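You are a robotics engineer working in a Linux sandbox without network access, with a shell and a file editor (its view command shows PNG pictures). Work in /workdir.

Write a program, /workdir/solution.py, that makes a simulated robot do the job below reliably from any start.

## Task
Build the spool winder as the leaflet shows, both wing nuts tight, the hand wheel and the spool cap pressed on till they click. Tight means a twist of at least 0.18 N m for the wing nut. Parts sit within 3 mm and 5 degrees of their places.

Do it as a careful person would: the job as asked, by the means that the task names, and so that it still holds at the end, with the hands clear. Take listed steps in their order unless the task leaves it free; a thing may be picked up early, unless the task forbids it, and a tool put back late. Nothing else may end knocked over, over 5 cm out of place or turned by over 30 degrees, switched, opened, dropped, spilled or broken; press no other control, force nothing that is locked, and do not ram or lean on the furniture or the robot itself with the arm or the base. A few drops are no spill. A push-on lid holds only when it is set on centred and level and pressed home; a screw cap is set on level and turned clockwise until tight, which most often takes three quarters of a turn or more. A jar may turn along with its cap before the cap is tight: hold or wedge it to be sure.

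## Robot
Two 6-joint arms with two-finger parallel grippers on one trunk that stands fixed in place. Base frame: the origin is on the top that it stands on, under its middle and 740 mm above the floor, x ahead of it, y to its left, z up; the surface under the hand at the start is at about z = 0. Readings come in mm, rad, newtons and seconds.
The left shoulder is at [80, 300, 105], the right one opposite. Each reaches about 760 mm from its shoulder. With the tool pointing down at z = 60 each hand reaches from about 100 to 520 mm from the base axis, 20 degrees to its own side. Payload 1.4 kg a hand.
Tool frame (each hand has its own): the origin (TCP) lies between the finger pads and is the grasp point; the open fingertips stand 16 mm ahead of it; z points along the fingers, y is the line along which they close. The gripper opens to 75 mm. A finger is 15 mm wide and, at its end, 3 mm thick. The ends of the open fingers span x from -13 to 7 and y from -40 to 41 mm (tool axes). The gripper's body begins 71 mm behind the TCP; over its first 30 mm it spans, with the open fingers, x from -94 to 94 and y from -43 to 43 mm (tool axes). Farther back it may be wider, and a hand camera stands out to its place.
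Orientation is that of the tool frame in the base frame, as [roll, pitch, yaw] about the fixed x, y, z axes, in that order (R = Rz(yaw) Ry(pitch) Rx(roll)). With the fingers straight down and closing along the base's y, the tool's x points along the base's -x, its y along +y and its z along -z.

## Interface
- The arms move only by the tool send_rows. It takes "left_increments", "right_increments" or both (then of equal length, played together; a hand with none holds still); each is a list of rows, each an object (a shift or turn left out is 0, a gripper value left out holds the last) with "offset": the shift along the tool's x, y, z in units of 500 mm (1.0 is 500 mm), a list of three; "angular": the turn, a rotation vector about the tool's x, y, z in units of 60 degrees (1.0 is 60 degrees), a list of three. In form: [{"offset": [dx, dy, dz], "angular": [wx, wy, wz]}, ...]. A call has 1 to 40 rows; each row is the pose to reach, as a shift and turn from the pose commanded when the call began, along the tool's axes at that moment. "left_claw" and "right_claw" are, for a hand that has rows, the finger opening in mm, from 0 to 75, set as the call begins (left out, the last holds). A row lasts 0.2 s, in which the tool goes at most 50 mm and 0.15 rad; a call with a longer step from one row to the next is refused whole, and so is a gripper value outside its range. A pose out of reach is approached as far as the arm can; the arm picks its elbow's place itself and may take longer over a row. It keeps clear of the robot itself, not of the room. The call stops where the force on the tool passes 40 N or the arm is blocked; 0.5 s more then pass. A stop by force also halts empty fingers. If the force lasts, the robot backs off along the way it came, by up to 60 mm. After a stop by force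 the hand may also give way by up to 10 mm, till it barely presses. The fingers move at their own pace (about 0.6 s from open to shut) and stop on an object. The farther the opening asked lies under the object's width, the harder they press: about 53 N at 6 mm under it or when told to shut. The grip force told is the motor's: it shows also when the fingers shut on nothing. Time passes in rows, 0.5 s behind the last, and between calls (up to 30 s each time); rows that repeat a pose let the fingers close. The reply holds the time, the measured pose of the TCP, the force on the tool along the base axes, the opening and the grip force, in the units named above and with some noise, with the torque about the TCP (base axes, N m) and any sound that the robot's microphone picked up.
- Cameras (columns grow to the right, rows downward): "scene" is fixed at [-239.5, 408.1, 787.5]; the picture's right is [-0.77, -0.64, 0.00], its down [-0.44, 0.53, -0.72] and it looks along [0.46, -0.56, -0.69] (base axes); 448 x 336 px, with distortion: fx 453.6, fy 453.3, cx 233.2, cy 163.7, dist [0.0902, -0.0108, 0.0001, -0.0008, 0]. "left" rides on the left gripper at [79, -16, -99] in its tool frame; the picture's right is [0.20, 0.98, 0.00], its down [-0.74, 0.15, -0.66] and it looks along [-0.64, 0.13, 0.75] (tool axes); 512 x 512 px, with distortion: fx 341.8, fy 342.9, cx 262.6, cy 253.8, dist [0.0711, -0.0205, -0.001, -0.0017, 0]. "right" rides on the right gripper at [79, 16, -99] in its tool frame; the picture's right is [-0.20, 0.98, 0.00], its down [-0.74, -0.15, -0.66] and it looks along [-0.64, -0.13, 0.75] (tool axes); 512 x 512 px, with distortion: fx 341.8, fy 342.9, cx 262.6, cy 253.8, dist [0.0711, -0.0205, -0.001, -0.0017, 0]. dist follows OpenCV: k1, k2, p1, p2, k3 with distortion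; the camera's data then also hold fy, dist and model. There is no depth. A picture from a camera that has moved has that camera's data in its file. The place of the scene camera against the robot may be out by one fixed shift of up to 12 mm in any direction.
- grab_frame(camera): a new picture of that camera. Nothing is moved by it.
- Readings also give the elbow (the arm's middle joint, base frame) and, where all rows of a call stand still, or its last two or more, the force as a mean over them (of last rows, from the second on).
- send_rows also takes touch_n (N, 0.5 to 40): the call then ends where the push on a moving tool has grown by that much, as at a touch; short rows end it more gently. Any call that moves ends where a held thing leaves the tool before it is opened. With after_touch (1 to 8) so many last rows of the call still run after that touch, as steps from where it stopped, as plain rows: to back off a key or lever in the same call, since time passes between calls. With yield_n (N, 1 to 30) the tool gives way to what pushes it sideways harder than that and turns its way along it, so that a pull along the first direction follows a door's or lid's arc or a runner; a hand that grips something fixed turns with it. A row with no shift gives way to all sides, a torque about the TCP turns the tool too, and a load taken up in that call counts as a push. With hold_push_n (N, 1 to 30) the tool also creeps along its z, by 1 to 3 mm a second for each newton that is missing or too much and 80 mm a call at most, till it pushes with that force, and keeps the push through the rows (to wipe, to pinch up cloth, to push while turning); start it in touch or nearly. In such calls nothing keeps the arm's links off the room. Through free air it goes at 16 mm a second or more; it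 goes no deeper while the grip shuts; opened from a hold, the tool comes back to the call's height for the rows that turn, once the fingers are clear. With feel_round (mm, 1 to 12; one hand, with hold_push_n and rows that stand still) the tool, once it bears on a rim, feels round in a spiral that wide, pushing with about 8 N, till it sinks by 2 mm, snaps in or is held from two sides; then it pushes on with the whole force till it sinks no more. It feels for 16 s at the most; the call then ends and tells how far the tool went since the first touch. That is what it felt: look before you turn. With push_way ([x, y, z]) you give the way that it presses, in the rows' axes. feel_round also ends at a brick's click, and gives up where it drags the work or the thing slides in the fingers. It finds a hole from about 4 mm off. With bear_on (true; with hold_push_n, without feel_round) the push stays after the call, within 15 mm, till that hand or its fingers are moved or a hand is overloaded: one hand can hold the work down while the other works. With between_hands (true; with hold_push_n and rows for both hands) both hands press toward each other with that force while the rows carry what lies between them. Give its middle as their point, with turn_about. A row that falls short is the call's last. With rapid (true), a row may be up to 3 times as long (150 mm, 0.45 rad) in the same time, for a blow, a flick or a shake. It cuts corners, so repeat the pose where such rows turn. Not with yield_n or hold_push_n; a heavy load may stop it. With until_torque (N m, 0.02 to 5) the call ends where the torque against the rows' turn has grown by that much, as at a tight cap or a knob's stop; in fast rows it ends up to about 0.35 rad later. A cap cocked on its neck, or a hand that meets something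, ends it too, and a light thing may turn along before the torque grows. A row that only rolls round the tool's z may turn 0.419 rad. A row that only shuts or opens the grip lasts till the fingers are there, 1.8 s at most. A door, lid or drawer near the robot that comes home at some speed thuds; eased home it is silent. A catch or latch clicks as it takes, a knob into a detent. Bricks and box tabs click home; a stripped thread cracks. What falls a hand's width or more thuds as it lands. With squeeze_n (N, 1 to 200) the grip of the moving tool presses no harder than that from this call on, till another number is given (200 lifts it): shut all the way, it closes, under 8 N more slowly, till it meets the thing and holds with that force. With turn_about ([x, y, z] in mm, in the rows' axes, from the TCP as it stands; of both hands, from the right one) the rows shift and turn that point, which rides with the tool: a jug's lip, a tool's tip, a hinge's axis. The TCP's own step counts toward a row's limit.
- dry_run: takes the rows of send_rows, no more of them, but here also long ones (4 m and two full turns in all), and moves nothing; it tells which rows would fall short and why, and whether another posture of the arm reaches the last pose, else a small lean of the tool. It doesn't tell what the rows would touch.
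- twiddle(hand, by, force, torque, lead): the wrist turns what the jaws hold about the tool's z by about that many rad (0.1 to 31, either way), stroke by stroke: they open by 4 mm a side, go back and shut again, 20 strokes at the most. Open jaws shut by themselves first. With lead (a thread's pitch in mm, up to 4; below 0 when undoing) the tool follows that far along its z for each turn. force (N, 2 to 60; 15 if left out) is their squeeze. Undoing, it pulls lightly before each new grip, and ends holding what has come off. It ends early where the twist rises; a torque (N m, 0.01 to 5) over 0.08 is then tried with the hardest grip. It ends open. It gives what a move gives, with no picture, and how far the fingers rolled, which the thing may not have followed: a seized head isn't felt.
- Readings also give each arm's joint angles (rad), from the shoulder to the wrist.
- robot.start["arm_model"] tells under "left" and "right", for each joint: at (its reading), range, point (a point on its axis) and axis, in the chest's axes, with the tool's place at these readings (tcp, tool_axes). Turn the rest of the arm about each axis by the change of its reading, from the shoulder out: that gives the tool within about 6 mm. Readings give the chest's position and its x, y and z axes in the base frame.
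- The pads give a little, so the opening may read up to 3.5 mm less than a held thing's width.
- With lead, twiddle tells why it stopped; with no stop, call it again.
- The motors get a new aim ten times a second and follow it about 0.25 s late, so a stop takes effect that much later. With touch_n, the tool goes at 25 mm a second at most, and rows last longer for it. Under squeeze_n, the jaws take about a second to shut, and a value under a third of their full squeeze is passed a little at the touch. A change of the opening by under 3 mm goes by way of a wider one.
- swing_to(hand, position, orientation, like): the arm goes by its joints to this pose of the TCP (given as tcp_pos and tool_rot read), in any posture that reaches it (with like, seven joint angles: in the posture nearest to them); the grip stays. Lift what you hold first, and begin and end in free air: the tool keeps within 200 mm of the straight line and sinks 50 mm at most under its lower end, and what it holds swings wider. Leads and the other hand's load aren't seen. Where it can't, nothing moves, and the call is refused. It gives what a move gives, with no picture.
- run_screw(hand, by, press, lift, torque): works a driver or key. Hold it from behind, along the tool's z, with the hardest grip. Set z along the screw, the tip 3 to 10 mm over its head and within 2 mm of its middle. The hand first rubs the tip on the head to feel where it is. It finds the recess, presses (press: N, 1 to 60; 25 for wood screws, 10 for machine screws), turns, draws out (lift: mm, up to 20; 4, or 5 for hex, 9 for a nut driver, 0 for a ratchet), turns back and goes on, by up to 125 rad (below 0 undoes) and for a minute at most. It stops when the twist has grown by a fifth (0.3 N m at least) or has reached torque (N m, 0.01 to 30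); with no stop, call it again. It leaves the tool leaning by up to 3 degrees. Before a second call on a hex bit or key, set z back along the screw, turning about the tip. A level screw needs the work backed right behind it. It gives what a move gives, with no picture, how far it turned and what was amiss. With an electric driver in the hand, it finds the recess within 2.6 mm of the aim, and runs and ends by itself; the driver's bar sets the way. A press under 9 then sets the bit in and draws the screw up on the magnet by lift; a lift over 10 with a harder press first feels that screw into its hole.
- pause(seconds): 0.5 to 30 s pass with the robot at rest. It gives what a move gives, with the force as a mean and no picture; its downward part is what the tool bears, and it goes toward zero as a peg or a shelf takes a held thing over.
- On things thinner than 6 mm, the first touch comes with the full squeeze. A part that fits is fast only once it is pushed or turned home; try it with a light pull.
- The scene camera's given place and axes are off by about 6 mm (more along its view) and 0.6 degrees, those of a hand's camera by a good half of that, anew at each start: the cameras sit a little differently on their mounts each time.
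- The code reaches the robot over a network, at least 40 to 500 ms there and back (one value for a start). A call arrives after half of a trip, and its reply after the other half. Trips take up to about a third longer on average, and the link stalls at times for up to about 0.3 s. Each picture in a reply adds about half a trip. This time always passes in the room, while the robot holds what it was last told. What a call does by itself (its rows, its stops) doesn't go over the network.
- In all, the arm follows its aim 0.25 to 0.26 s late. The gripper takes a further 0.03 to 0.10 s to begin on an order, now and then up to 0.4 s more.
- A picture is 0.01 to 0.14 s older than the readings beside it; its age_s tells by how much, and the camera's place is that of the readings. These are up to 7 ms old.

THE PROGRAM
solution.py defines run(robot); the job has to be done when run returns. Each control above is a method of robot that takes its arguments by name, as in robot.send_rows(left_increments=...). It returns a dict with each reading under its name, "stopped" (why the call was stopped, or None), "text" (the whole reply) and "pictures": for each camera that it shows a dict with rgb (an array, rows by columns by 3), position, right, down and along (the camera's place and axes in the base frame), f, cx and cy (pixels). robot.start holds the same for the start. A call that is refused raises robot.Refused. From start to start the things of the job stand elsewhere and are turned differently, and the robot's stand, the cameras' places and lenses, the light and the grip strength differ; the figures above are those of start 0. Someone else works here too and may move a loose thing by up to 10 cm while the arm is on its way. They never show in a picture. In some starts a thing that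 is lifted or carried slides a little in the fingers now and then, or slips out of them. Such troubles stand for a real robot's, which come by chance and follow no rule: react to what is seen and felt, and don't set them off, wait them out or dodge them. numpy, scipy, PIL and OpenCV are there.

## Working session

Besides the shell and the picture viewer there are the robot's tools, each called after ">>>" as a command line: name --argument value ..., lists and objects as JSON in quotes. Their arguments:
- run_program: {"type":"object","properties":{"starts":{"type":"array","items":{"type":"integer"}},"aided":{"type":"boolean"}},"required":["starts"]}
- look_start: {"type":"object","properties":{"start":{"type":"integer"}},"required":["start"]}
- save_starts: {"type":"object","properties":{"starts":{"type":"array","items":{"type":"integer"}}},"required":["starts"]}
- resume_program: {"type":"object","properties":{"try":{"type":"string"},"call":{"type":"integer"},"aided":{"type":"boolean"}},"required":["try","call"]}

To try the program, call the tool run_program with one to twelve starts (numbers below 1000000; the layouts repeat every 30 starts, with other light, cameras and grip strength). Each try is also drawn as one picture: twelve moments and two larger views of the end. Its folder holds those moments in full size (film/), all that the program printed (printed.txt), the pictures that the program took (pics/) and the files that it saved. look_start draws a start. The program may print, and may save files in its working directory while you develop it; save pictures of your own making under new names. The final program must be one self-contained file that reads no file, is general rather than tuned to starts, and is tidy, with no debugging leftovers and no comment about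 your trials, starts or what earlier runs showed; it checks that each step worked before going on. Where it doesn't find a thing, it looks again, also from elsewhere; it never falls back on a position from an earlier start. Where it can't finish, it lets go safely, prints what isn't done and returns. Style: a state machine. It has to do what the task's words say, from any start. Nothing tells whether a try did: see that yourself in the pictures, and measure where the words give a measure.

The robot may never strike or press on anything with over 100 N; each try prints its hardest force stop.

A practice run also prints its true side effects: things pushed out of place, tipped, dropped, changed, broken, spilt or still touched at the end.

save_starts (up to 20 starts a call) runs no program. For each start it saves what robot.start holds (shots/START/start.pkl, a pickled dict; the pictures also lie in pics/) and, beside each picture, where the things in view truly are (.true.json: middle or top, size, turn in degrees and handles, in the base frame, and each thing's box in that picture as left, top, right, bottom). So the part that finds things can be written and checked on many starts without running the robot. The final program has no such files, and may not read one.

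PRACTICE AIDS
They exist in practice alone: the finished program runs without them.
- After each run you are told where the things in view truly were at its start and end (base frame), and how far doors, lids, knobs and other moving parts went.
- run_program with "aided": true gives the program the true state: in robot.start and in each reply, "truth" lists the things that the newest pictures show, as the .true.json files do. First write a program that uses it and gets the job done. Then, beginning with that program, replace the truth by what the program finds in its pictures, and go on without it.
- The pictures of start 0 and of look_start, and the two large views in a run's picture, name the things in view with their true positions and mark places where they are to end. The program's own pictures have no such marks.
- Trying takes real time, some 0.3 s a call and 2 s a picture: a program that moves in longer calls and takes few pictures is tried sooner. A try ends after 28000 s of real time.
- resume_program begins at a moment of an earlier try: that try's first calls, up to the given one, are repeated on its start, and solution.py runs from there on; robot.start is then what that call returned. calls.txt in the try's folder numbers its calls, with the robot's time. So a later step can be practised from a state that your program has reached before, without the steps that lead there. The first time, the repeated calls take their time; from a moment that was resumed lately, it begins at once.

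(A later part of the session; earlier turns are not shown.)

```bash
cd /workdir; sed -n 331,601p src/h_job.py
```

```text
        return self.carry

    def carry(self):
        self.check_grip()
        self.travel(self.over_seat(self.step.mouth + HOVER) if self.spot is None
                    else shift(z=HOVER) @ self.spot @ self.grasp)
        self.check_grip()
        return self.align if self.spot is None else self.set_down

    def set_down(self):
        """Puts the part on the bench, from where it can be taken with a better grasp."""
        arm = self.arm
        self.see_in_hand(arm.look())
        arm.go(shift(z=-0.7) @ self.spot @ self.grasp, 5)
        trace('set down', (arm.tool @ inverse(self.grasp))[:3, 3] - self.spot[:3, 3], arm.reply[arm.hand + '_force'])  # DEV
        self.room.put(self.part, self.spot)
        if self.spot[2, 2] < 0.999 or self.misses:
            self.lost, self.misses = self.part, 0
        self.let_go()
        return self.search if self.lost else self.choose

    # ------------------------------------------------------------ fitting

    def align(self):
        """Brings the part just over the mouth of its seat, with both in the picture."""
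        arm, part = self.arm, self.part
        view = arm.look()
        self.see_in_hand(view)
        self.see_base(view, part)
        # After repeated misses the aim wanders round the place that the pictures give.
        aside = rz(2.4 * self.misses) @ (0.6 * np.sqrt(max(self.misses - 1, 0)), 0, 0)
        _, _, rates = self.landing()
        arm.go(shift(*aside + rates[:, 1] * GAP / rates[2, 1]) @ self.over_seat(self.step.mouth), 6)
        for attempt in range(6):
            self.check_grip()
            self.see_base(arm.look(), part)
            miss, gap, rates = self.landing()
            trace('   miss', miss, 'gap', round(gap, 2))  # DEV
            if norm(miss - aside) < 0.5 + 0.08 * attempt:
                break
            q = np.where(WRIST, arm.q, arm.aim)
            q[3:5] -= np.linalg.solve(rates[:2, 3:5], (miss - aside)[:2])
            arm.play(arm.shake(q, WRIST))
        return self.land

    def land(self):
        """Lowers the part into the mouth by the shoulder alone, so that the other joints stay stuck."""
        arm = self.arm
        _, gap, rates = self.landing()
        landed = arm.aim.copy()
        landed[1] = arm.q[1] + FRICTION_LAG[1] - (gap + 4) / rates[2, 1]
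        arm.play(np.linspace(arm.aim, landed, 8)[2:])
        trace('landed', round(self.height() - self.step.mouth, 2), arm.reply[arm.hand + '_force'])  # DEV
        self.check_grip()
        return self.start_thread if self.step.kind is NUT else self.work_down

    def work_down(self):
        """Works the part down to its seat; where it hangs, it is lifted and turned a little."""
        arm, step = self.arm, self.step
        for nudge in (1, -2, 1.5, 0):
            self.sink()
            if arm.clicked and step.clicks or self.height() < (step.mouth - 3 if step.clicks else step.z + SEATED):
                return self.press
            if not nudge or (self.height() > step.mouth - 2 and step.kind is not WHEEL):
                break
            level = self.height() + 3
            self.turn += nudge * step.nudge
            trace('   nudge', nudge)  # DEV
            arm.play(arm.line(shift(z=3) @ arm.tool))
            arm.go(self.over_seat(level))
        view = arm.look()
        self.check_grip()
        self.see_base(view, self.part)
        if self.height() > step.mouth - 2:
            self.see_in_hand(view, step.mouth)
        elif self.see_on_seat(view, step.z, 12)[0] < step.z + SEATED:
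            return self.press
        self.misses += 1
        raise Setback(f"the {step.kind.name} does not go down")

    def press(self):
        """Pushes the part home: lightly, or harder and harder till it clicks."""
        arm, step = self.arm, self.step
        self.pending = self.revisit
        for force in (8, 12, 16, 20, 24) if step.clicks else (4,):
            arm.play(arm.shake(arm.bearing_down(arm.joints(self.over_seat(self.height())), force), 0.7, 5))
            trace('   pressed', force, self.on_base()[:3, 3] - step.frame(0)[:3, 3], arm.reply[arm.hand + '_force'], arm.clicked)  # DEV
            if arm.clicked:
                break
        self.ease_off(force)
        return self.release

    def release(self):
        self.turn = yaw_of(self.on_base())
        self.let_go()
        return self.verify

    def revisit(self):
        self.travel(self.over_seat(self.step.z + 35 + 12 * self.unseen), self.hold.wide)
        return self.verify

    def verify(self):
        """Ticks the step off if the part is seen on its seat; takes hold of it again if it stands proud."""
        step = self.step
        self.level = self.find_on_seat(step.z, 12)
        trace('VERIFY', step.kind.name, round(self.level - step.z, 2))  # DEV
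        if self.level > step.z + (1.0 if step.clicks and not self.arm.clicked else SEEN_SEATED):
            if step.kind is NUT:
                return self.straddle
            self.arm.set_fingers(self.hold.loose)
            self.arm.go(self.over_seat(self.level), 10)
            self.take_hold()
            self.pending = None
            return self.work_down
        self.base.kind = joined(self.base.kind, step.kind, step.frame(self.turn))
        self.base.frame = upright(*self.base.place[:2], 0, yaw_of(self.base.frame))
        self.todo.pop(0)
        self.effort, self.misses, self.failed, self.doubted, self.pending = 0, 0, [], [], None
        self.setbacks = 0  # DEV
        return self.choose

    # ------------------------------------------------------------ wing nuts

    def start_thread(self):
        """Gives the nut its first stroke and lets go if it is seen to sit on the stud; else turns it back."""
        arm, step, first = self.arm, self.step, self.turn + BACK_TURN
        self.level, self.pending = step.z + THREAD, self.straddle
        arm.play(arm.shake(arm.bearing_down(arm.q, 3), 0.7))
        self.screw_to(first - FIRST_STROKE, 3.5)
        self.ease_off(3)
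        view = arm.look()
        self.check_grip()
        self.see_base(view, self.part)
        self.see_in_hand(view, self.level)
        trace('thread', self.on_base()[:3, 3] - step.frame(0)[:3, 3])  # DEV
        if norm(self.on_base()[:2, 3] - (step.x, step.y)) > 1.8:
            self.screw_to(first, 0)
            self.pending, self.misses = None, self.misses + 1
            raise Setback("the wing nut is beside its stud")
        self.turn = yaw_of(self.on_base())
        self.let_go()
        return self.straddle

    def straddle(self):
        """Brings the open fingers down round the nut, in a posture that suits the strokes."""
        arms = sorted(self.arms, key=lambda arm: arm is not self.arm)
        move = Planner(self.room, arms, self.part, self.failed).winding(self.base.frame @ self.step.frame(0))
        if not move.arm:
            raise Setback("there is no room to turn the wing nut")
        self.change_to(move.arm)
        self.failed.append(move.way[-1] @ move.grasp)
        start, self.stroke_end = (yaw_of(inverse(self.base.frame) @ move.way[i]) for i in (0, -1))
        self.grasp, self.stroke_length, self.free_twists = move.grasp, (start - self.stroke_end) % (2 * np.pi), [0.05]
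        self.shift_grasp(np.ceil((self.stroke_end + 0.06 - self.turn) / self.stroke_length))
        trace('straddle', move.arm.hand, round(move.cost, 1), 'tilt', round(np.degrees(np.arcsin(-self.grasp[2, 0]))), round(self.turn / DEG), round(self.stroke_end / DEG), 'length', round(self.stroke_length / DEG))  # DEV
        self.travel(self.over_seat(self.level + 25), PAST_WINGS)
        self.see_base(self.arm.look(), self.part)
        self.arm.go(self.over_seat(self.level + 0.5), 10)
        return self.regrip

    def regrip(self):
        """Looks whether the nut is as far down as reckoned, and takes hold of it again."""
        seen = self.find_on_seat(self.level, 2)
        trace('regrip seen %.2f reckoned %.2f' % (seen - self.step.z, self.level - self.step.z), self.on_base()[:3, 3] - (self.step.x, self.step.y, self.level))  # DEV
        self.level = max(np.clip(self.level, seen - 2, seen + 1.2), self.step.z)
        if norm(self.on_base()[:3, 3] - (self.step.x, self.step.y, self.level)) > 1.8:
            self.arm.go(self.over_seat(self.level + 0.5))
        self.take_hold()
        return self.wind

    def wind(self):
        """Turns the nut briskly, to the end of the stroke or till it is half a turn from its seat."""
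        free = 2 * np.pi * ((self.level - self.step.z) / PITCH - 0.5)
        if free > 0.3:
            self.screw_to(max(self.turn - free, self.stroke_end), 2.5)
            self.free_twists.append(self.arm.twist)
            trace('   wound', self.on_base()[:3, 3] - self.step.frame(0)[:3, 3], self.arm.twist)  # DEV
        return self.tighten if self.turn > self.stroke_end else self.reach_back

    def tighten(self):
        """Turns on by small steps, bearing down so that the base stays put, till the nut holds back."""
        arm, force, twists = self.arm, 13, [0.0]
        arm.play([arm.bearing_down(arm.q, share * force) for share in (0.25, 0.5, 0.75, 1)])
        while self.turn > self.stroke_end and np.mean(twists[-2:]) < TIGHT:
            self.screw_to(max(self.turn - (4 if twists[-1] > 0.12 else 9) * DEG, self.stroke_end), force)
            twists.append(arm.twist - np.median(self.free_twists))
        trace('   tighten to %.0f' % (self.turn / DEG), 'level %.2f' % (self.level - self.step.z), np.array(twists[1:]))  # DEV
        self.ease_off(force)
        if np.mean(twists[-2:]) < TIGHT:
            return self.reach_back
        self.pending = self.revisit
        return self.release

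    def reach_back(self):
        """Opens past the wings and goes back for the next stroke."""
        arm = self.arm
        arm.set_fingers(PAST_WINGS)
        self.holding, back = False, self.stroke(self.turn, self.turn + self.stroke_length, lift=3)
        self.shift_grasp(1)
        arm.play(back + arm.shake(arm.joints(self.over_seat(self.level + 0.5)), rows=6))
        return self.regrip

    # ------------------------------------------------------------ setbacks and the end

    def recover(self):
        """Gets the hand into the open after a setback and decides where to go on."""
        if self.room is None:
            return self.survey
        arm = self.arm
        if self.holding and self.pending:
            self.holding, self.turn = False, yaw_of(self.on_base())
        if self.holding and not self.has_part():
            self.note_fall()
        if arm.tool[2, 3] < TRAVEL_LEVEL:
            if self.part and not self.holding:
                self.let_go()
            arm.play(arm.line(arm.raised(45), 4))
        self.rise()
        if arm.adrift:
            arm.swing(arm.q)
        if self.lost:
            return self.search
        return self.pending or (self.try_again if self.holding else self.choose)

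    def note_fall(self):
        """Guesses where a part that slipped has got to; an axle just lifted may have dropped back into its hole."""
        part, way = self.part, (self.arm.tool - self.origin)[:3, 3] * (1, 1, 0)
        self.holding = False
        self.room.put(part, self.origin)
        if part.kind is not AXLE or norm(way) > 25:
            part.frame, self.lost = shift(*0.8 * way) @ self.origin, part

    def try_again(self):
        """Takes the held part to its seat once more, unless that keeps failing."""
        if self.spot is None:
            move = Planner(self.room, self.arms, self.part).carrying(self.arm, self.grasp, self.ways_to_seat())
            if not move.arm or self.misses >= MISSES:
                return self.put_aside
            self.turn = yaw_of(inverse(self.base.frame) @ move.way[0])
        return self.carry

    def put_aside(self):
        """Chooses a place on the bench for the held part, so that its step can begin afresh."""
        planner = Planner(self.room, self.arms, self.part)
        move = planner.carrying(self.arm, self.grasp, sum(planner.spots(0, self.arm.tool[:3, 3])[:20], []))
        if move.arm:
            self.spot, self.todo[0] = move.way[-1], LEAFLET[-len(self.todo)]
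        return self.carry

    def give_up(self):
        """Puts down what the hand still holds, and ends."""
        with suppress(*self.troubles):
            self.recover()
            if self.holding:
                self.put_aside()
                if self.carry() == self.set_down:
                    self.set_down()
        return self.finish()

    def finish(self):
        if self.room:
            with suppress(*self.troubles):
                self.park()
        print("Not done: " + ", ".join(step.kind.name for step in self.todo) if self.todo else "The winder is built.")


def run(robot):
    builder = Builder(robot)
    state = builder.survey
    while state:
        state = builder.advance(state)
```

```bash
cd /workdir; cat src/d_finding.py; cat dev/harness.py dev/wrapper.py dev/lib.py dev/ed.py
```

```text
# ---------------------------------------------------------------- finding things

CELL = 2.5
BENCH_AREA = np.array([(20.0, -780.0), (700.0, 520.0)])
# Direction of each paint in log-colour space, its width, and the strength from which it counts.
PAINTS = {"red": (6, 17, 0.36), "orange": (39, 15, 0.34), "yellow": (78, 16, 0.37),
          "green": (140, 30, 0.22), "blue": (-125, 25, 0.27), "purple": (-60, 20, 0.2)}
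# Brightness at which a pixel begins to count as each grey, and at which it counts in full.
GREYS = {"white": (0.35, 0.55), "dark": (0.8, 0.55), "steel": (0.12, 0.25)}


@lru_cache(maxsize=40)
def smoothed(view):
    return cv2.GaussianBlur(view.rgb, (0, 0), 1.0)


def tints(view, pixels):
    """Balanced colours at pixel places; channels that are burnt out are made up to between white and wood."""
    raw = sample(smoothed(view), pixels)
    rgb = raw * view.gain
    for channel, ratio in ((1, 1.12), (0, 1.06)):
        rgb[..., channel] = np.maximum(rgb[..., channel], (raw[..., channel] > 250) * ratio * rgb[..., channel + 1])
    return rgb


def likeness(colour, rgb):
    """How much balanced colours are of the named colour, from 0 to 1."""
    red, green, blue = np.moveaxis(np.log(rgb + 0.02), -1, 0)
    warmth, cast, light = red - blue, 2 * green - red - blue, rgb[..., 1]
    if colour in PAINTS:
        hue, width, strength = PAINTS[colour]
        off_hue = np.abs(wrap(np.arctan2(green - blue, red - green) / DEG - hue, 360))
        return ramp(off_hue, width + 5, width - 3) * ramp(np.hypot(green - blue, red - green) - strength, -0.06, 0.06)
    if colour == "bench":
        return ramp(warmth, 0.13, 0.19) * ramp(warmth, 0.62, 0.52) * ramp(np.abs(cast - 0.08), 0.2, 0.14)
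    plain = ramp(np.abs(cast), 0.22, 0.14)
    if colour == "slate":
        return plain * ramp(warmth, 0.0, -0.06) * ramp(warmth, -0.42, -0.32) * ramp(light, 0.9, 0.8)
    return plain * ramp(warmth, 0.21, 0.13) * ramp(warmth, -0.16, -0.08) * ramp(light, *GREYS[colour])


def ground_grid(area):
    return np.stack(np.meshgrid(*(np.arange(low, high, CELL) for low, high in area.T), 0.0, indexing="ij"), -1)[:, :, 0]


def mosaic(views, colour, level, area):
    """Evidence, from -1 to 1, for a colour on a level plane; 0 where nothing was seen."""
    grid = ground_grid(area).astype(np.float32) + np.float32(level * UP)
    evidence, total = np.zeros((2,) + grid.shape[:2])
    for view in views:
        low, high = ((view.eye[:2] + 250 * view.camera[:2, 2] + [[-330], [330]] - area[0]) / CELL).clip(0).astype(int)
        window = slice(low[0], high[0]), slice(low[1], high[1])
        if grid[window].size:
            pixels = view.project(grid[window])
            seen = view.sees(pixels)
            weight = ((view.eye[2] - level) / norm(grid[window][seen] - view.eye)) ** 4
            if len(weight):
                evidence[window][seen] += weight * (2 * likeness(colour, tints(view, pixels[seen])) - 1)
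                total[window][seen] += weight
    return evidence / (total + 0.005)


def footprint_peaks(solid, colour, views, area, count):
    """Frames on the bench at which a solid fits the mosaic of a colour best."""
    plate = solid.half_x > 50
    evidence = mosaic(views, colour, solid.top if plate else 0.3 * solid.bottom + 0.7 * solid.top, area)
    half = CELL * np.ceil((np.hypot(solid.half_x, solid.half_y) + 10) / CELL)
    patch = ground_grid(np.array([(-half, -half), (half + 1, half + 1)]))
    best, best_yaw = np.full(evidence.shape, -np.inf), np.zeros(evidence.shape)
    for yaw in np.arange(0, 180, 3 if plate else 15 if solid.half_x != solid.half_y else 180) * DEG:
        gap = solid.outside(patch @ rz(yaw))
        inside, ring = gap < 0, (gap > 2) & (gap < 10)
        score = cv2.filter2D(np.float32(evidence), -1, np.float32(inside / inside.sum() - ring / ring.sum()),
                             borderType=cv2.BORDER_CONSTANT)
        best_yaw[score > best] = yaw
        best = np.maximum(best, score)
    grid, frames = ground_grid(area), []
    while len(frames) < count and best.max() > 0.3:
        peak = np.unravel_index(best.argmax(), best.shape)
        frames.append(pose(rz(best_yaw[peak]), grid[peak]))
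        best[norm(grid - grid[peak]) < solid.half_x + 10] = 0
    return frames


def probes(body, eye):
    """Points near a body, grouped by what a ray from the eye through them should show."""
    across = np.linalg.svd((body.middle - eye)[None])[2][1:]
    size = 1.15 * np.hypot(body.kind.radius, body.kind.height / 2) + 4
    steps = np.linspace(-size, size, int(np.clip(1.3 * size, 30, 110)))
    points = body.middle + np.array(np.meshgrid(steps, steps)).reshape(2, -1).T @ across
    beyond = eye + 3 * (points - eye)
    near = body.hides(beyond, eye, 4.0)
    points, beyond = points[near], beyond[near]
    groups = {"around": ~body.hides(beyond, eye, 0.7), "bore": np.zeros(len(points), bool)}
    local, local_eye = apply(inverse(body.frame), points), apply(inverse(body.frame), eye)
    for solid in sorted(body.kind.solids, key=lambda s: (s.bore, s.top)):
        if solid.bore:
            mouth = local_eye + (solid.top - local_eye[2]) / (local[:, 2:] - local_eye[2]) * (local - local_eye)
            name, hit = "bore", solid.outside(mouth) < 0
            hit[hit] = ~body.hides(apply(body.frame, mouth[hit]), eye, -0.3)
        else:
            alone = Body(replace(body.kind, solids=(solid,)), body.frame)
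            name, hit = solid.colour or body.kind.colour, alone.hides(beyond, eye, -0.3)
        groups = {key: members & ~hit for key, members in groups.items()}
        groups[name] = groups.get(name, False) | hit
    return {name: points[members][::members.sum() // 200 + 1] for name, members in groups.items() if members.any()}


def resemblance(view, body, shifts):
    """For each shift of a body: how well the picture shows it there (up to 1), and how much of it is in view."""
    shown = {}
    for name, points in probes(body, view.eye).items():
        pixels = view.project(points + shifts[:, None])
        shown[name] = tints(view, pixels), view.sees(pixels)

    def mean(name, values, unseen=0.5):
        return ((values * shown[name][1]).sum(1) + unseen) / (shown[name][1].sum(1) + 1)

    colour = body.kind.colour
    inside, around = shown[colour][0], shown["around"][0]
    score = mean(colour, likeness(colour, inside)) - mean("around", likeness(colour, around))
    score *= 0.6 + 0.4 * mean("around", likeness("bench", around))
    if "red" in shown and colour != "red":
        score *= 0.4 + 0.6 * mean("red", likeness("red", shown["red"][0]))
    if "bore" in shown:
        darker = 1 - shown["bore"][0].max(-1) / mean(colour, inside.max(-1))[:, None]
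        score *= 0.6 + 0.55 * mean("bore", ramp(darker, 0.0, 0.25))
    return score, shown[colour][1].mean(1)


def shifts_within(reach, step):
    steps = np.arange(-reach, reach + 0.01, step)
    return np.array(list(product(steps, steps, [0.0])))


def best_views(body, views):
    """The few pictures that show a body most fully and from nearest."""
    solid = body.kind.solids[0]
    rim = apply(body.frame, solid.outline()[0] + solid.top * UP)
    worth = [view.sees(view.project(rim)).mean() ** 3 / norm(view.eye - body.place) for view in views]
    return [views[i] for i in np.argsort(worth)[:-5:-1] if worth[i] > 1e-4]


def settle(body, views, span=2 * np.pi):
    """The frame near a body's own that the colours in its pictures agree on most, and their agreement."""
    kind, views = body.kind, best_views(body, views)
    if kind.solids[0].half_x > kind.solids[0].half_y:
        rounds = [(np.add.outer(np.arange(0, kind.period, np.pi), (-DEG, 0, DEG)).ravel(), 4.5, 1.5, 3),
                  ((-0.4 * DEG, 0, 0.4 * DEG), 1, 1, 4)]
    elif body.lean % 180:
        rounds = [(np.arange(-span / 2, span / 2, 15 * DEG), 2 * round(3 + kind.height / 9), 2, 2),
                  (np.arange(-8, 9, 4) * DEG, 2, 1, 4)]
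    elif kind in (NUT, WHEEL):
        rounds = [(np.arange(0, kind.period, 20 * DEG), 6, 2, 2), ((-7 * DEG, 0, 7 * DEG), 2, 1, 4)]
    else:
        rounds = [((0,), 2 * round(3 + kind.height / 9), 2, 2), ((0,), 2, 1, 4)]
    frame, best = body.frame, 0.0
    for turns, reach, step, used in rounds:
        shifts, start, best = shifts_within(reach, step), Body(kind, frame), 0.0
        for turn in turns:
            turned = start.turned(turn, start.middle)
            total, weights = np.zeros(len(shifts)), 0.02
            for view in views[:used]:
                score, in_view = resemblance(view, turned, shifts)
                weight = (in_view * 200 / norm(view.eye - turned.place)) ** 2
                total, weights = total + weight * score, weights + weight
            if (total / weights).max() > best:
                best, frame = (total / weights).max(), shift(*shifts[(total / weights).argmax()]) @ turned.frame
        if best < 0.15:
            break
    return frame, best


def detect(kind, lean, views, area, count):
    """Things of a kind that rest on the bench at a lean, as (agreement of colours and edges, body)."""
    footprint, rest = kind.solids[0], lying(kind, lean)
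    if 0 < lean <= 100:
        footprint = Solid(kind.height / 2, FALLS[kind].width / 2, 2, 0, 1.5 * rest[2, 3])
    for peak in footprint_peaks(footprint, kind.colour, views, area, count):
        frame, score = settle(Body(kind, peak @ rest), views)
        if score > 0.3:
            body = Body(kind, frame)
            share = np.mean([fit(view, body, (3, 3, 0, 0, 0, 0.05), search=shifts_within(2, 0.5))[1]
                             for view in best_views(body, views)[:2]])
            yield score * ramp(share, -0.2, 0.85) - 0.03 * (lean > 0), body


def take_stock(views, wanted, known, near, area=BENCH_AREA, leans=(0,)):
    """Bodies for a list of kinds, as far as the pictures show them; the farther from `near`, the less likely."""
    hits = [(score - 0.25 * ramp(norm(body.place - near), 400, 800), body)
            for kind, lean in product(dict.fromkeys(wanted), leans)
            for score, body in detect(kind, lean, views, area, 8 * wanted.count(kind))]
    bodies = []
    for score, body in sorted(hits, key=lambda hit: -hit[0]):
        missing = wanted.count(body.kind) > sum(other.kind is body.kind for other in bodies)
        room = min(other.distance(body.middle * (1, 1, 0) + 3 * UP) for other in [*known, *bodies])
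        if missing and score > 0.3 and room > min(8, body.kind.radius - 1):
            bodies.append(body)
    return bodies


def square_turn(view, top):
    """The turn, about a frame at its middle, of the plain top face of the crank's square end."""
    shifts, grid, light = shifts_within(2, 0.25), shifts_within(5.8, 0.4), view.light()
    inside = np.abs(grid).max(1) < 4.3
    face = np.median(sample(light, view.project(apply(top, shifts))), 0)
    alike = np.exp(-(norm(np.log((light + 0.01) / (face + 0.01))) / 0.3) ** 2)

    def match(turn):
        seen = sample(alike, view.project(apply(top, grid @ rz(turn).T + shifts[:, None])))
        return (seen[:, inside].mean(1) - seen[:, ~inside].mean(1)).max()

    return max(np.arange(0, 90, 1.5) * DEG, key=match)


def best_lookouts(cameras, ground, count=4):
    """Indices of the few camera poses that between them show a patch of the bench best."""
    local = np.array([apply(inverse(camera), ground.reshape(-1, 3)) for camera in cameras])
    sight = local[..., :2] / np.maximum(local[..., 2:], 1)
    worth = (np.abs(sight + (0, 0.3)) < (0.65, 0.4)).all(2) / norm(local)
    chosen = []
    for _ in range(count):
        chosen.append(worth.sum(1).argmax())
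        worth[:, worth[chosen[-1]] > 0] *= 0.3
        worth[chosen[-1]] = 0
    return sorted(set(chosen))


def axles_in(holder, views):
    """The axles of a full holder, whose one empty hole, dark against its rim, tells which way round it lies."""
    def shade(x):
        rings = apply(holder.frame @ shift(x, 0, 14), np.multiply.outer((0.6, 2.4), AXLE.solids[0].outline()[0]))
        shades = [np.divide(*np.median(sample(smoothed(view), view.project(rings))[..., 1] + 1.0, 1))
                  for view in views if view.sees(view.project(rings)).all()]
        return np.median(shades) if shades else 0.55

    if shade(SPARE_HOLE_X) > shade(-SPARE_HOLE_X):
        holder.frame = holder.frame @ pose(rz(np.pi))
    return [Body(AXLE, holder.frame @ shift(x, 0, 4)) for x in HOLDER_X]


"""dev wrapper: logs, checkpoints, resume, cached surveys"""
import sys,os,pickle,traceback,time,copy,io,glob
sys.path.insert(0,'/workdir/dev')
import lib
from lib import *
cv2.setNumThreads(1)
KINDS={k.name:k for k in vars(lib).values() if isinstance(k,Kind)}
def fixkind(k): return KINDS.get(k.name,k) if k.name!='base' or len(k.solids)==len(BASE.solids) else k
class Proxy:
    def __init__(s,r): s.r=r;s.n=0;s.start=r.start;s.Refused=r.Refused;s.t=r.start['t'];s.truth=[];s.tbase=None
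    def __getattr__(s,k):
        f=getattr(s.r,k)
        def g(**kw):
            if time.time()>s.end: raise SystemExit('wall limit')
            s.n+=1;o=f(**kw);s.t=o.get('t',s.t)
            if o.get('truth'):
                s.truth=o['truth'];s.tbase=next((t for t in s.truth if t['name']=='winder base'),s.tbase)
            extra=[l for l in o['text'].split('\n') if l and not l.startswith(('t:','left_','right_','chest')) and 'joints allow' not in l] if k not in('grab_frame','dry_run') else []
            if extra or o['stopped']: lib.trace('  !!',k,o['stopped'],extra)
            return o
        return g
def dump(b):
    d=dict(b.__dict__);d.pop('robot',0);del d['troubles'];d['todo']=(len(b.todo),b.todo[0].turns if b.todo else None);d['arm']=b.arm.hand;d['arms']=[{k:v for k,v in a.__dict__.items() if k not in('robot','reply')} for a in b.arms]
    return {k:(('state',v.__name__) if hasattr(v,'__self__') else v) for k,v in d.items()}
def restore(b,d):
    d=dict(d)
    for a,s in zip(b.arms,d.pop('arms')): a.__dict__.update(s)
    if 'holding' not in d: d['holding']=True;d['todo']=(d['todo'],LEAFLET[-d['todo']].turns)
    b.__dict__.update({k:(getattr(b,v[1]) if isinstance(v,tuple) and v and isinstance(v[0],str) and v[0]=='state' else v) for k,v in d.items()})
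    b.todo=list(LEAFLET[len(LEAFLET)-d['todo'][0]:]);b.arm=next(a for a in b.arms if a.hand==d['arm'])
    if b.todo and not b.todo[0].turns: b.todo[0]=replace(b.todo[0],turns=d['todo'][1])
    for x in b.room.bodies+[v for v in d.values() if isinstance(v,Body)]: x.kind=fixkind(x.kind)
def start_no(): return int(os.getcwd().split('start')[-1].split('_')[0])
def packed(view):
    v=copy.copy(view);v.rgb=cv2.imencode('.png',view.rgb)[1];v.clear=cv2.imencode('.png',view.clear)[1];return v
def main(robot,cached=False,until=-1,hook=None,limit=40):
    out=open('out.txt','w',buffering=1);R=Proxy(robot);os.makedirs('k',exist_ok=True);cnt=[0];T0=time.time();R.end=T0+60*limit
    lib.trace=lambda *a:print('%4d %5.0f'%(R.n,R.t),*a,file=out)
    def keep(view,tag,*bodies):
        pickle.dump((packed(view),tag,len(LEAFLET)-len(b.todo),[Body(x.kind,x.frame) for x in bodies],R.n,R.truth),open('k/%03d.pkl'%cnt[0],'wb'));cnt[0]+=1
        if R.tbase and tag in('hand','seat','square','slipped'):
            B=upright(*R.tbase['centre'][:2],0,R.tbase['yaw']*DEG)@b.step.frame(0);kind=CRANK if tag=='square' else b.step.kind
            c=[t for t in R.truth if TN.get(t['name']) is kind]
            if c:
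                t=min(c,key=lambda t:norm(np.array(t['centre'])-(bodies[0].place if bodies else view.tool[:3,3])))
                lib.trace('      TRUE',apply(inverse(B),(*t['centre'][:2],t['foot_top_z'][0])),'yaw',wrap(t['yaw']-R.tbase['yaw'],360),'tilt',t['tilt'],'| mine',apply(inverse(b.base.frame@b.step.frame(0)),bodies[0].place) if bodies else '')
    lib.keep=keep
    lib.keep_survey=lambda views,models:pickle.dump(([packed(v) for v in views],models),open('survey.pkl','wb'))
    b=lib.Builder(R);b.robot=R;b.setbacks=0;state=b.survey;st=start_no()
    if robot.start['t']>1:
        c=[(round(abs(float(f.split('_t')[-1][:-4])-robot.start['t']),1),-os.path.getmtime(f),f) for f in glob.glob(f'/workdir/runs/*_start{st}/cp_*.pkl')+glob.glob(f'/workdir/runs/*_start{st}_*/cp_*.pkl')]
        f=min(c)[2];name,R.n,d=pickle.load(open(f,'rb'));restore(b,d);state=getattr(b,name);lib.trace('resumed',f,min(c)[0])
    elif cached and st<12:
        M=pickle.load(open('/workdir/tmp/models.pkl','rb'))[st];b.room=pickle.load(open(f'/workdir/tmp/R{st}.pkl','rb'))
        for x in b.room.bodies: x.kind=fixkind(x.kind)
        for a in b.arms: a.model=M[a.hand];a.swing(backward(a.hand,around(a.hand,*PARKED)))
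        b.base=next(x for x in b.room.bodies if x.kind is BASE);state=b.choose
    try:
        while state and len(b.todo)>until:
            if b.room and state.__name__ in('choose','align','tighten','straddle','recover'): pickle.dump((state.__name__,R.n,dump(b)),open('cp_%02d_%s_c%d_t%.1f.pkl'%(len(LEAFLET)-len(b.todo),state.__name__,R.n,R.t),'wb'))
            if hook: state=hook(b,state)
            if state: state=b.advance(state)
    except SystemExit as e: lib.trace('ABORT',e)
    except Exception: lib.trace('CRASH',traceback.format_exc())
    lib.trace('END todo',len(b.todo),'cpu %.0f wall %.0f'%(time.process_time(),time.time()-T0));print('left',len(b.todo))
import sys; sys.path.insert(0,'/workdir/dev')
import harness
def hook(b,st):
    if b.setbacks>4: raise SystemExit('setbacks')
    return st
def run(robot): harness.main(robot,cached=True,hook=hook,limit=55)
import os,glob,pickle,time,sys
os.environ.setdefault('OPENBLAS_NUM_THREADS','1')
for _f in sorted(glob.glob('/workdir/src/*.py')): exec(compile(open(_f).read(),_f,'exec'))
np.set_printoptions(precision=2,suppress=True,linewidth=190)
def pics(d): return [l for l in pickle.load(open(f'/workdir/runs/{d}/log.pkl','rb')) if l['kind']=='pic']
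def toview(l): return View(l['pic'],l['hand'],read_joints(l['r'],l['hand']),l['r'][l['hand']+'_gripper_width'])
def tile(ims,n):
    ims=list(ims);ims+= [np.zeros_like(ims[0])]*(-len(ims)%n)
    return np.vstack([np.hstack(ims[i:i+n]) for i in range(0,len(ims),n)])
def save(im,n='a'): cv2.imwrite(f'/workdir/tmp/{n}.png',im[...,::-1] if im.ndim==3 else im)
def truth(L):
    th={}
    for l in L:
        for t in l.get('truth') or []: th[(t['name'],tuple(t.get('centre',t.get('top'))))]=t
    return list(th.values())
def crop(v,centre,r,n=256,pts=(),text=None,flip=False):
    c=v.project(np.array(centre,float)) if len(centre)==3 else np.array(centre,float);k=n/2/r
    im=cv2.warpAffine(np.clip(v.colours()*230,0,255).astype('u1'),np.array([[1/k,0,c[0]-r],[0,1/k,c[1]-r]]),(n,n),flags=cv2.INTER_CUBIC|cv2.WARP_INVERSE_MAP)
    for P,col in zip(pts,[(0,255,0),(255,0,255),(0,255,255),(255,0,0)]):
        for u in (P-c+r)*k:
            if np.abs(u).max()<3000: cv2.circle(im,tuple(np.round(u*8).astype(int)),6,col,-1,cv2.LINE_AA,3)
    if flip: im=np.ascontiguousarray(im[::-1,::-1])
    if text: cv2.putText(im,text,(2,12),0,.42,(0,0,0),3,cv2.LINE_AA);cv2.putText(im,text,(2,12),0,.42,(255,255,255),1,cv2.LINE_AA)
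    return im
def load(st): return pickle.load(open(f'/workdir/tmp/S{st}.pkl','rb'))
TN={'winder base':BASE,'axle holder':HOLDER,'steel axle':AXLE,'crank gear':CRANK,'small idler gear':SMALL_IDLER,'large idler gear':LARGE_IDLER,'spindle gear':SPINDLE,'winder pillar':PILLAR,'winder bridge':BRIDGE,'wing nut':NUT,'spool collar':COLLAR,'hand wheel':WHEEL,'empty sample spool':SPOOL,'spool cap':CAP,'guide post':POST,'guide roller':ROLLER}
def tbodies(T,A=np.eye(4)): return [Body(TN[t['name']],A@upright(*t['centre'][:2],t['foot_top_z'][0],t['yaw']*DEG)) for t in T if t['name'] in TN]
def overlay(v,b,n=256,others=(),text=None,r=None,more=()):
    pts=[]
    for bb in (b,*more):
        P,_=bb.edges(v.eye);pts.append(v.project(P[visible(v,P,bb,[o for o in others if o is not bb])]))
    c=apply(b.frame,b.kind.height/2*UP)
    return crop(v,c,r or max(b.kind.radius,b.kind.height/2.4)*1.35*342/norm(v.eye-c),n,pts,text)
def kept(run):
    o=[]
    for f in sorted(glob.glob(f'/workdir/runs/{run}/k/*.pkl')):
        v,tag,step,B,n,*tr=pickle.load(open(f,'rb'));v.truth=tr[0] if tr else [];v.rgb=cv2.imdecode(v.rgb,-1);v.clear=cv2.imdecode(v.clear,-1)
        for b in B: b.kind=next((k for k in TN.values() if k.name==b.kind.name and k is not BASE),b.kind)
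        o.append((v,tag,step,B,n))
    return o
def trace(*a): pass
def keep(*a): pass
def keep_survey(*a): pass
def surveyed(run):
    V,M=pickle.load(open(f'/workdir/runs/{run}/survey.pkl','rb'))
    for v in V: v.rgb=cv2.imdecode(v.rgb,-1);v.clear=cv2.imdecode(v.clear,-1)
    return V,M
def sub(f,a,b,n=1):
    f=f if f.startswith('/') else '/workdir/src/'+f
    s=open(f).read();assert s.count(a)>=1,(f,a);assert n==0 or s.count(a)==1,('ambiguous',f,a);open(f,'w').write(s.replace(a,b))
```

```bash
cd /workdir; cat tmp/i1.py; echo ------; cat tmp/k12.py; echo -----; cat tmp/k13.py; ls runs | tr '\n' ' '; df -h . | tail -1
```

```text
import sys; sys.path.insert(0,'dev')
from lib import *
import harness
class FA(Arm):
    def __init__(s,h,m): s.hand=h;s.model=m;s.q=m.joints(around(h,*PARKED))
def say(m): return f'{m.arm.hand[0]}{np.degrees(np.arcsin(-m.grasp[2,0])):.0f}/{m.cost:.1f}'
def trav(room,m):
    a=m.arm
    try:
        T=shift(z=42)@m.part.frame@m.grasp;room.route(a,T,m.hold.wide);a.q=a.joints(shift(z=-26)@T);room.route(a,m.way[0]@m.grasp,m.hold.width,apply(inverse(m.grasp),m.part.kind.skin));a.q=a.joints(m.way[0]@m.grasp);room.route(a,around(a.hand,*PARKED),m.hold.loose);return ''
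    except Setback as e: return f'[{e}]'
def plan(room,M,thr=4):
    B=room.bodies;arms=[FA(h,M[h]) for h in M];base=next(b for b in B if b.kind is BASE);O=''
    for s in LEAFLET:
        ways=[[base.frame@f for f in s.way(w)] for w in s.turns or np.random.rand()*1.57+np.array((0,1.57,3.14,4.71))];P=[Planner(room,arms,b) for b in B if b.kind is s.kind];o=f' {s.kind.name.split()[-1][:3]}:'
        if not P: O+=o+'MISSING';continue
        m=cheapest(p.direct(p.part.frame,ways) for p in P)
        if not m.arm:
            m=cheapest(p.detour(ways) for p in P)
            if m.arm: o+='F'+say(m)+trav(room,m)+f'{m.way[-1][:2,3]}>';m.part.frame=m.way[-1];m=Planner(room,arms,m.part).direct(m.part.frame,ways)
        if m.arm: o+=say(m)+trav(room,m)
        else: o+=f'NONE{P[0].part.place[:2].round()}'
        p=m.part or P[0].part;B.remove(p);c=m.cost
        if s.kind is NUT: w=Planner(room,sorted(arms,key=lambda a:a is not m.arm),p).winding(base.frame@s.frame(0));o+='W'+(say(w) if w.arm else 'NONE');c=max(c,w.cost-2)
        if c>thr or '[' in o: O+=o
        base.kind=joined(base.kind,s.kind,s.frame(0))
    return O
def draw(room):
    im=cv2.applyColorMap((np.sqrt(room.heights[...,1]/270)*255).astype('u1'),cv2.COLORMAP_TURBO)[...,::-1].copy();im[room.open_bench]=(70,60,40)
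    for b in room.bodies+ROBOT_PARTS: cv2.polylines(im,[((apply(b.frame,b.kind.solids[0].outline()[0])[:,:2]-BENCH_AREA[0])/CELL)[:,::-1].astype('i4')],True,(255,255,255))
    return im[::-1,::-1]
if __name__=='__main__':
  ims=[]
  for st in map(int,sys.argv[1:]):
    V,M,T=load(st)
    B=[Body(harness.KINDS[n],f) for n,f in pickle.load(open(f'tmp/B{st}.pkl','rb'))];B+=axles_in(next(b for b in B if b.kind is HOLDER),V)
    room=Room(V,B);t2=time.process_time()
    pickle.dump(room,open(f'tmp/R{st}.pkl','wb'));ims.append(draw(room));o=plan(room,M)
    print(st,'%.0fs'%(time.process_time()-t2),o,flush=True)
  save(tile(ims,3),'a'+sys.argv[1])
------
import sys,re; sys.path.insert(0,'tmp')
from i1 import *
from scipy.optimize import least_squares
D=sum((pickle.load(open(f,'rb')) for f in sorted(glob.glob('runs/02[135]_start*/dry.pkl'))),[])
S=[]
for op,par,P,t in D:
    if 'fall short' not in t or "robot's body" not in t: continue
    m=re.search(r"\(row (\d+): the arm would meet the robot's body; short by ([\d.]+) mm and ([\d.]+) rad",t)
    if not m: continue
    n=int(m.group(1))-1;d=float(m.group(2))
    if n==0 or float(m.group(3))>0.01: continue
    T=shift(*unit(P[n-1][:3,3]-P[n][:3,3])*d)@P[n]
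    if backward('right',T) is not None: S.append((op,par,T,d))
print(len(S))
def boxd(P,c,h):
    g=np.abs(P-c)-h;return norm(np.maximum(g,0))+np.minimum(g.max(-1),0)
F=np.array([apply(T,hand_points(op)[0]) for op,_,T,_ in S]);PA=np.array([apply(T,hand_points(op)[1]) for op,_,T,_ in S]);TT=np.array([s[2] for s in S])
FR=np.array([shift(*ROOT['right'])@links('right',backward('right',s[2])) for s in S]);I1=np.linalg.inv(FR[:,1]);I0=np.linalg.inv(FR[:,0])
loc=lambda I,P:np.einsum('nab,npb->npa',I[:,:3,:3],P)+I[:,None,:3,3]
body=hand_points(30)[1][:,0]<40
def terms(x):
    hx,hy,h,m,ux,uy,um,cx,cy,cz,cr,pm,u0=x
    cam=loc(TT,np.tile([[[cx,cy,cz]]],(len(S),1,1)))
    up=lambda P:boxd(loc(I1,P),(0,0,132),(ux,uy,132+u0)).min(1)
    return np.c_[boxd(F,ROOT['right'],(hx,hy,h)).min(1)-m,up(F)-um,up(cam)-cr,up(PA[:,body])-pm]
if __name__=='__main__':
  x0=np.array([36,100,67,8,25,25,20,86,20,-120,30,15,20.])
  r=least_squares(lambda x:np.r_[terms(x).min(1),0.05*(x-x0)],x0,loss='soft_l1',f_scale=2);print(r.x)
  t=terms(r.x);w=t.argmin(1);e=t.min(1)
  for k in range(4): print(k,(w==k).sum(),np.percentile(e[w==k],[0,2,10,50,90,98,100]))
  for i in np.argsort(-np.abs(e))[:25]: print(S[i][0],np.round(S[i][1]),round(norm(TT[i][:2,3]-ROOT['right'][:2])),S[i][3],t[i].round())
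-----
import sys; sys.path.insert(0,'tmp')
from k12 import *
from collections import Counter
print(Counter(re.sub(r'[-\d., ]+',' ',t[t.find('rad;'):])[:230] for _,_,_,t in D).most_common(6));print(D[5][3]);print(next(t for *_,t in D if 'fall short' not in t))
LF,LP=loc(I1,F),loc(I1,PA[:,body])
def terms(x):
    hx,hy,h,pb,cb,fr,pr,cr,cx,cy,cz,ox,mast=x
    cam=loc(TT,np.tile([[[cx,cy,cz]]],(len(S),1,1)))
    up=lambda l:norm(l-np.clip(l[...,2:],0,264)*UP-(ox,0,0)).min(1)
    K=Solid(hx,hy,0,0,h)
    return np.c_[K.distance(F-ROOT['right']).min(1),K.distance(PA[:,body]-ROOT['right']).min(1)-pb,K.distance(cam-ROOT['right']).min(1)-cb,up(LF)-fr,up(LP)-pr,up(loc(I1,cam))-cr,norm(PA[...,:2]).min(1)-mast]
x0=np.array([37,102,65,0,25,47,38,56,86,20,-120,0,50.])
r=least_squares(lambda x:np.r_[terms(x).min(1),0.05*(x-x0)],x0,loss='soft_l1',f_scale=2);print(r.x)
t=terms(r.x);w=t.argmin(1);e=t.min(1)
for k in range(7):
    if (w==k).any(): print(k,(w==k).sum(),np.percentile(e[w==k],[0,2,10,50,90,98,100]))
for i in np.argsort(-np.abs(e))[:15]: print(S[i][0],np.round(S[i][1]),round(norm(TT[i][:2,3]-ROOT['right'][:2])),S[i][3],t[i].round())
002_start0 004_start0 005_start0 005_start3 006_start14 006_start6 007_start6 008_start1 008_start26 009_start0 009_start1 009_start10 009_start11 009_start2 009_start3 009_start4 009_start5 009_start6 009_start7 009_start8 009_start9 010_start0 010_start5 010_start8 011_start0 011_start5 012_start0 013_start0 013_start1 013_start10 013_start11 014_start11 015_start11 016_start10 017_start11 018_start1 018_start11 018_start3 018_start4 018_start5 018_start6 019_start11 020_start12 020_start13 020_start14 020_start16 020_start18 020_start19 020_start20 020_start21 020_start22 020_start23 020_start26 020_start28 021_start0 021_start1 021_start2 022_start0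 022_start1 022_start11 022_start2 022_start3 022_start5 022_start7 022_start8 023_start0 023_start1 023_start2 023_start3 023_start4 024_start0 024_start1 024_start10 024_start11 024_start2 024_start3 024_start4 024_start5 024_start6 024_start7 024_start8 024_start9 /dev/vda        252G  8.9G   73G  11% /
```

```bash
cd /workdir; for s in 0 6 7 10 11; do echo "== $s"; grep -h '!!' runs/024_start$s/out.txt | grep -v snap | cut -c1-420 | head -4; done
```

```text
== 0
 569  1189   !! send_rows None ["right hand out of reach, approached as far as the arm can: row 3 (row 3: the arm would meet the robot's body; short by 7.0 mm and 0.0 rad)"]
== 6
 802  1880   !! send_rows None ["right hand out of reach, approached as far as the arm can: row 12 (row 12: the arm would meet the robot's body; short by 10.0 mm and 0.07 rad)"]
 808  1895   !! send_rows None ["right hand out of reach, approached as far as the arm can: row 7 (row 7: the arm would meet the robot's body; short by 12.0 mm and 0.087 rad)"]
 814  1909   !! send_rows None ["right hand out of reach, approached as far as the arm can: row 7 (row 7: the arm would meet the robot's body; short by 12.0 mm and 0.087 rad)"]
 820  1924   !! send_rows None ["right hand out of reach, approached as far as the arm can: row 7 (row 7: the arm would meet the robot's body; short by 12.0 mm and 0.087 rad)"]
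== 7
 531  1084   !! send_rows None ["right hand out of reach, approached as far as the arm can: row 1 (row 1: the arm would meet the robot's body; short by 2.0 mm and 0.07 rad)"]
 543  1104   !! send_rows None ["right hand out of reach, approached as far as the arm can: row 1 (row 1: the arm would meet the robot's body; short by 2.0 mm and 0.052 rad)"]
 558  1130   !! send_rows None ["right hand out of reach, approached as far as the arm can: row 1 (row 1: the arm would meet the robot's body; short by 0.0 mm and 0.07 rad)"]
 560  1132   !! send_rows None ["right hand out of reach, approached as far as the arm can: row 1 (row 1: the arm would meet the robot's body; short by 5.0 mm and 0.017 rad)"]
== 10
 569  1207   !! send_rows None ["right hand out of reach, approached as far as the arm can: row 22 (row 22: the arm would meet the robot's body; short by 18.0 mm and 0.105 rad)"]
 572  1211   !! send_rows None ["right hand out of reach, approached as far as the arm can: row 1 (row 1: the arm would meet the robot's body; short by 4.0 mm and 0.017 rad)"]
 575  1215   !! send_rows None ["right hand out of reach, approached as far as the arm can: row 5 (row 5: the arm would meet the robot's body; short by 11.0 mm and 0.052 rad)"]
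 577  1217   !! send_rows None ["right hand out of reach, approached as far as the arm can: row 1 (row 1: the arm would meet the robot's body; short by 7.0 mm and 0.017 rad)"]
== 11
 631  1306   !! send_rows None ["right hand out of reach, approached as far as the arm can: row 4 (row 4: the arm would meet the robot's body; short by 6.0 mm and 0.0 rad)"]
 639  1321   !! send_rows None ["right hand out of reach, approached as far as the arm can: row 2 (row 2: the arm would meet the robot's body; short by 5.0 mm and 0.0 rad)"]
 647  1334   !! send_rows None ["right hand out of reach, approached as far as the arm can: row 4 (row 4: the arm would meet the robot's body; short by 4.0 mm and 0.0 rad)"]
 655  1348   !! send_rows None ["right hand out of reach, approached as far as the arm can: row 3 (row 3: the arm would meet the robot's body; short by 8.0 mm and 0.0 rad)"]
```

```bash
cd /workdir; for s in 6 10 11; do echo "== $s"; tail -32 runs/024_start$s/out.txt | cut -c1-170 | grep -v '^ *[0-9]* *[0-9]* *base' ; done
```

```text
== 6
 789  1846    miss [-1.98  0.77  0.  ] gap 4.9
 791  1853 landed -5.04 [-0.4, 1.2, -0.3]
 792  1855    sunk [-0.61 -0.13 17.02] [-0.1, -0.9, 0.1]
 793  1857    sunk [-0.8  -1.33 11.31] [-0.9, 1.0, -0.5]
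 794  1859    sunk [-1.03 -0.99  6.26] [0.4, 0.5, -0.2]
 795  1861    sunk [-1.56 -0.11  2.08] [-0.8, -0.6, 0.3]
 796  1863    sunk [-0.57 -0.3   0.39] [1.2, -1.3, 4.2]
 797  1865    pressed 4 [-1.09 -0.62  0.1 ] [0.8, -0.9, 4.2] False
 801  1871    on seat [-0.22  0.11  0.09] 0.66
 801  1871       TRUE [-1.58  0.53  0.3 ] yaw -118.0 tilt 0 | mine [-0.22  0.11  0.09]
 801  1871 VERIFY spool 0.09
 801  1871 == spool cap right [ 121.5 -361.     0. ] lean 0 cost 29.0 tilt -42 -42 turn -20 FERRY [ 200. -450.]
 802  1880   !! send_rows None ["right hand out of reach, approached as far as the arm can: row 12 (row 12: the arm would meet the robot's body; short by 10.0 mm and 0.07
 802  1880 SETBACK approach the arm fell short
 807  1888 == spool cap right [ 121.5 -361.     0. ] lean 0 cost 32.0 tilt -42 -42 turn -20 FERRY [ 200. -450.]
 808  1895   !! send_rows None ["right hand out of reach, approached as far as the arm can: row 7 (row 7: the arm would meet the robot's body; short by 12.0 mm and 0.087 
 808  1895 SETBACK approach the arm fell short
 813  1902 == spool cap right [ 121.5 -361.     0. ] lean 0 cost 35.0 tilt -42 -42 turn -20 FERRY [ 200. -450.]
 814  1909   !! send_rows None ["right hand out of reach, approached as far as the arm can: row 7 (row 7: the arm would meet the robot's body; short by 12.0 mm and 0.087 
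 814  1909 SETBACK approach the arm fell short
 819  1917 == spool cap right [ 121.5 -361.     0. ] lean 0 cost 38.0 tilt -42 -42 turn -20 FERRY [ 200. -450.]
 820  1924   !! send_rows None ["right hand out of reach, approached as far as the arm can: row 7 (row 7: the arm would meet the robot's body; short by 12.0 mm and 0.087 
 820  1924 SETBACK approach the arm fell short
 825  1932 == spool cap right [ 121.5 -361.     0. ] lean 0 cost 41.0 tilt -42 -42 turn -20 FERRY [ 200. -450.]
 826  1939   !! send_rows None ["right hand out of reach, approached as far as the arm can: row 7 (row 7: the arm would meet the robot's body; short by 12.0 mm and 0.087 
 826  1939 SETBACK approach the arm fell short
 831  1946 == spool cap right [ 121.5 -361.     0. ] lean 0 cost 44.0 tilt -42 -42 turn -20 FERRY [ 200. -450.]
 832  1954   !! send_rows None ["right hand out of reach, approached as far as the arm can: row 7 (row 7: the arm would meet the robot's body; short by 11.0 mm and 0.087 
 832  1954 SETBACK approach the arm fell short
 832  1954 ABORT setbacks
 832  1954 END todo 3 cpu 86 wall 2891
== 10
 555  1179    in hand [-0.04  0.2   0.34] [-0.03 -0.11 -0.  ] 0.85
 555  1179       TRUE [ 3.03 -2.12 43.3 ] yaw -143.0 tilt 0 | mine [ 0.41  0.04 44.1 ]
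 557  1183    miss [-0.34 -1.36  0.  ] gap 0.69
 559  1186    miss [ 0.31 -0.13  0.  ] gap 0.36
 560  1188 landed -1.54 [-1.5, -1.7, -0.6]
 561  1190    sunk [-0.66  1.28 16.33] [-1.0, -2.1, -1.1]
 562  1192    sunk [-1.2   0.34  7.25] [0.9, -0.3, -0.2]
 563  1194    sunk [-1.18 -0.54  0.94] [-0.4, 0.7, -1.0]
 564  1196    pressed 4 [-1.47 -0.07  0.25] [-0.4, -0.6, 3.2] False
 568  1201    on seat [-0.1  -0.1  -0.11] 0.65
 568  1201       TRUE [-0.04 -1.33  0.3 ] yaw -143.0 tilt 0 | mine [-0.1  -0.1  -0.11]
 568  1201 VERIFY spool -0.11
 568  1201 == spool cap right [ 137.  -318.5    0. ] lean 0 cost 15.2 tilt -24 -24 turn -90 
 569  1207   !! send_rows None ["right hand out of reach, approached as far as the arm can: row 22 (row 22: the arm would meet the robot's body; short by 18.0 mm and 0.10
 569  1207 SETBACK approach the arm fell short
 572  1211   !! send_rows None ["right hand out of reach, approached as far as the arm can: row 1 (row 1: the arm would meet the robot's body; short by 4.0 mm and 0.017 r
 572  1211 SETBACK recover the arm fell short
 574  1213 == spool cap right [ 137.  -318.5    0. ] lean 0 cost 18.2 tilt -24 -24 turn -90 
 575  1215   !! send_rows None ["right hand out of reach, approached as far as the arm can: row 5 (row 5: the arm would meet the robot's body; short by 11.0 mm and 0.052 
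 575  1215 SETBACK approach the arm fell short
 577  1217   !! send_rows None ["right hand out of reach, approached as far as the arm can: row 1 (row 1: the arm would meet the robot's body; short by 7.0 mm and 0.017 r
 577  1217 SETBACK recover the arm fell short
 579  1219   !! send_rows None ["right hand out of reach, approached as far as the arm can: row 1 (row 1: the arm would meet the robot's body; short by 6.0 mm and 0.017 r
 579  1219 SETBACK recover the arm fell short
 581  1222   !! send_rows None ["right hand out of reach, approached as far as the arm can: row 1 (row 1: the arm would meet the robot's body; short by 9.0 mm and 0.017 r
 581  1222 SETBACK recover the arm fell short
 581  1222 ABORT setbacks
 581  1222 END todo 3 cpu 40 wall 2110
== 11
 623  1291    pressed 8 [-0.35  0.42 -0.21] [-0.3, -0.2, 8.4] False
 624  1293   !! send_rows None ['heard: snap']
 624  1293    pressed 12 [-0.73  0.1  -1.53] [0.0, -1.0, 11.7] True
 628  1298    on seat [0.07 0.03 0.25] 0.95
 628  1298 VERIFY spool cap 0.25
 628  1298 == guide post right [  61.5 -428.5    0. ] lean 0 cost 4.1 tilt 0 0 turn -135 
 630  1305 seen guide post [ 0.37  0.67 -0.  ] turn 0.0 0.86
 631  1306   !! send_rows None ["right hand out of reach, approached as far as the arm can: row 4 (row 4: the arm would meet the robot's body; short by 6.0 mm and 0.0 rad
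 631  1306 SETBACK pick the arm fell short
 636  1315 == guide post right [  61.87 -427.83   -0.  ] lean 0 cost 7.1 tilt 0 0 turn 165 
 638  1319 seen guide post [ 0.65  0.36 -0.  ] turn 0.0 0.83
 639  1321   !! send_rows None ["right hand out of reach, approached as far as the arm can: row 2 (row 2: the arm would meet the robot's body; short by 5.0 mm and 0.0 rad
 639  1321 SETBACK pick the arm fell short
 644  1328 == guide post right [  62.52 -427.48   -0.  ] lean 0 cost 7.0 tilt 0 0 turn -135 
 646  1332 seen guide post [-0.02 -0.11 -0.  ] turn 0.0 0.86
 647  1334   !! send_rows None ["right hand out of reach, approached as far as the arm can: row 4 (row 4: the arm would meet the robot's body; short by 4.0 mm and 0.0 rad
 647  1334 SETBACK pick the arm fell short
 652  1342 == guide post right [  62.49 -427.58   -0.  ] lean 0 cost 7.4 tilt 18 18 turn -120 
 654  1346 seen guide post [-1.16  1.03 -0.  ] turn 0.0 0.91
 655  1348   !! send_rows None ["right hand out of reach, approached as far as the arm can: row 3 (row 3: the arm would meet the robot's body; short by 8.0 mm and 0.0 rad
 655  1348 SETBACK pick the arm fell short
 660  1356 == guide post right [  61.33 -426.55   -0.  ] lean 0 cost 9.0 tilt 18 18 turn 165 
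 662  1363 seen guide post [1.09 0.11 0.  ] turn 0.0 0.85
 663  1364   !! send_rows None ["right hand out of reach, approached as far as the arm can: row 2 (row 2: the arm would meet the robot's body; short by 5.0 mm and 0.0 rad
 663  1364 SETBACK pick the arm fell short
 668  1372 == guide post right [  62.42 -426.44   -0.  ] lean 0 cost 10.0 tilt 0 0 turn 135 
 670  1376 seen guide post [ 0.22 -0.54  0.  ] turn 0.0 0.89
 671  1378   !! send_rows None ["right hand out of reach, approached as far as the arm can: row 2 (row 2: the arm would meet the robot's body; short by 5.0 mm and 0.0 rad
 671  1378 SETBACK pick the arm fell short
 671  1378 ABORT setbacks
 671  1378 END todo 2 cpu 51 wall 2347
```

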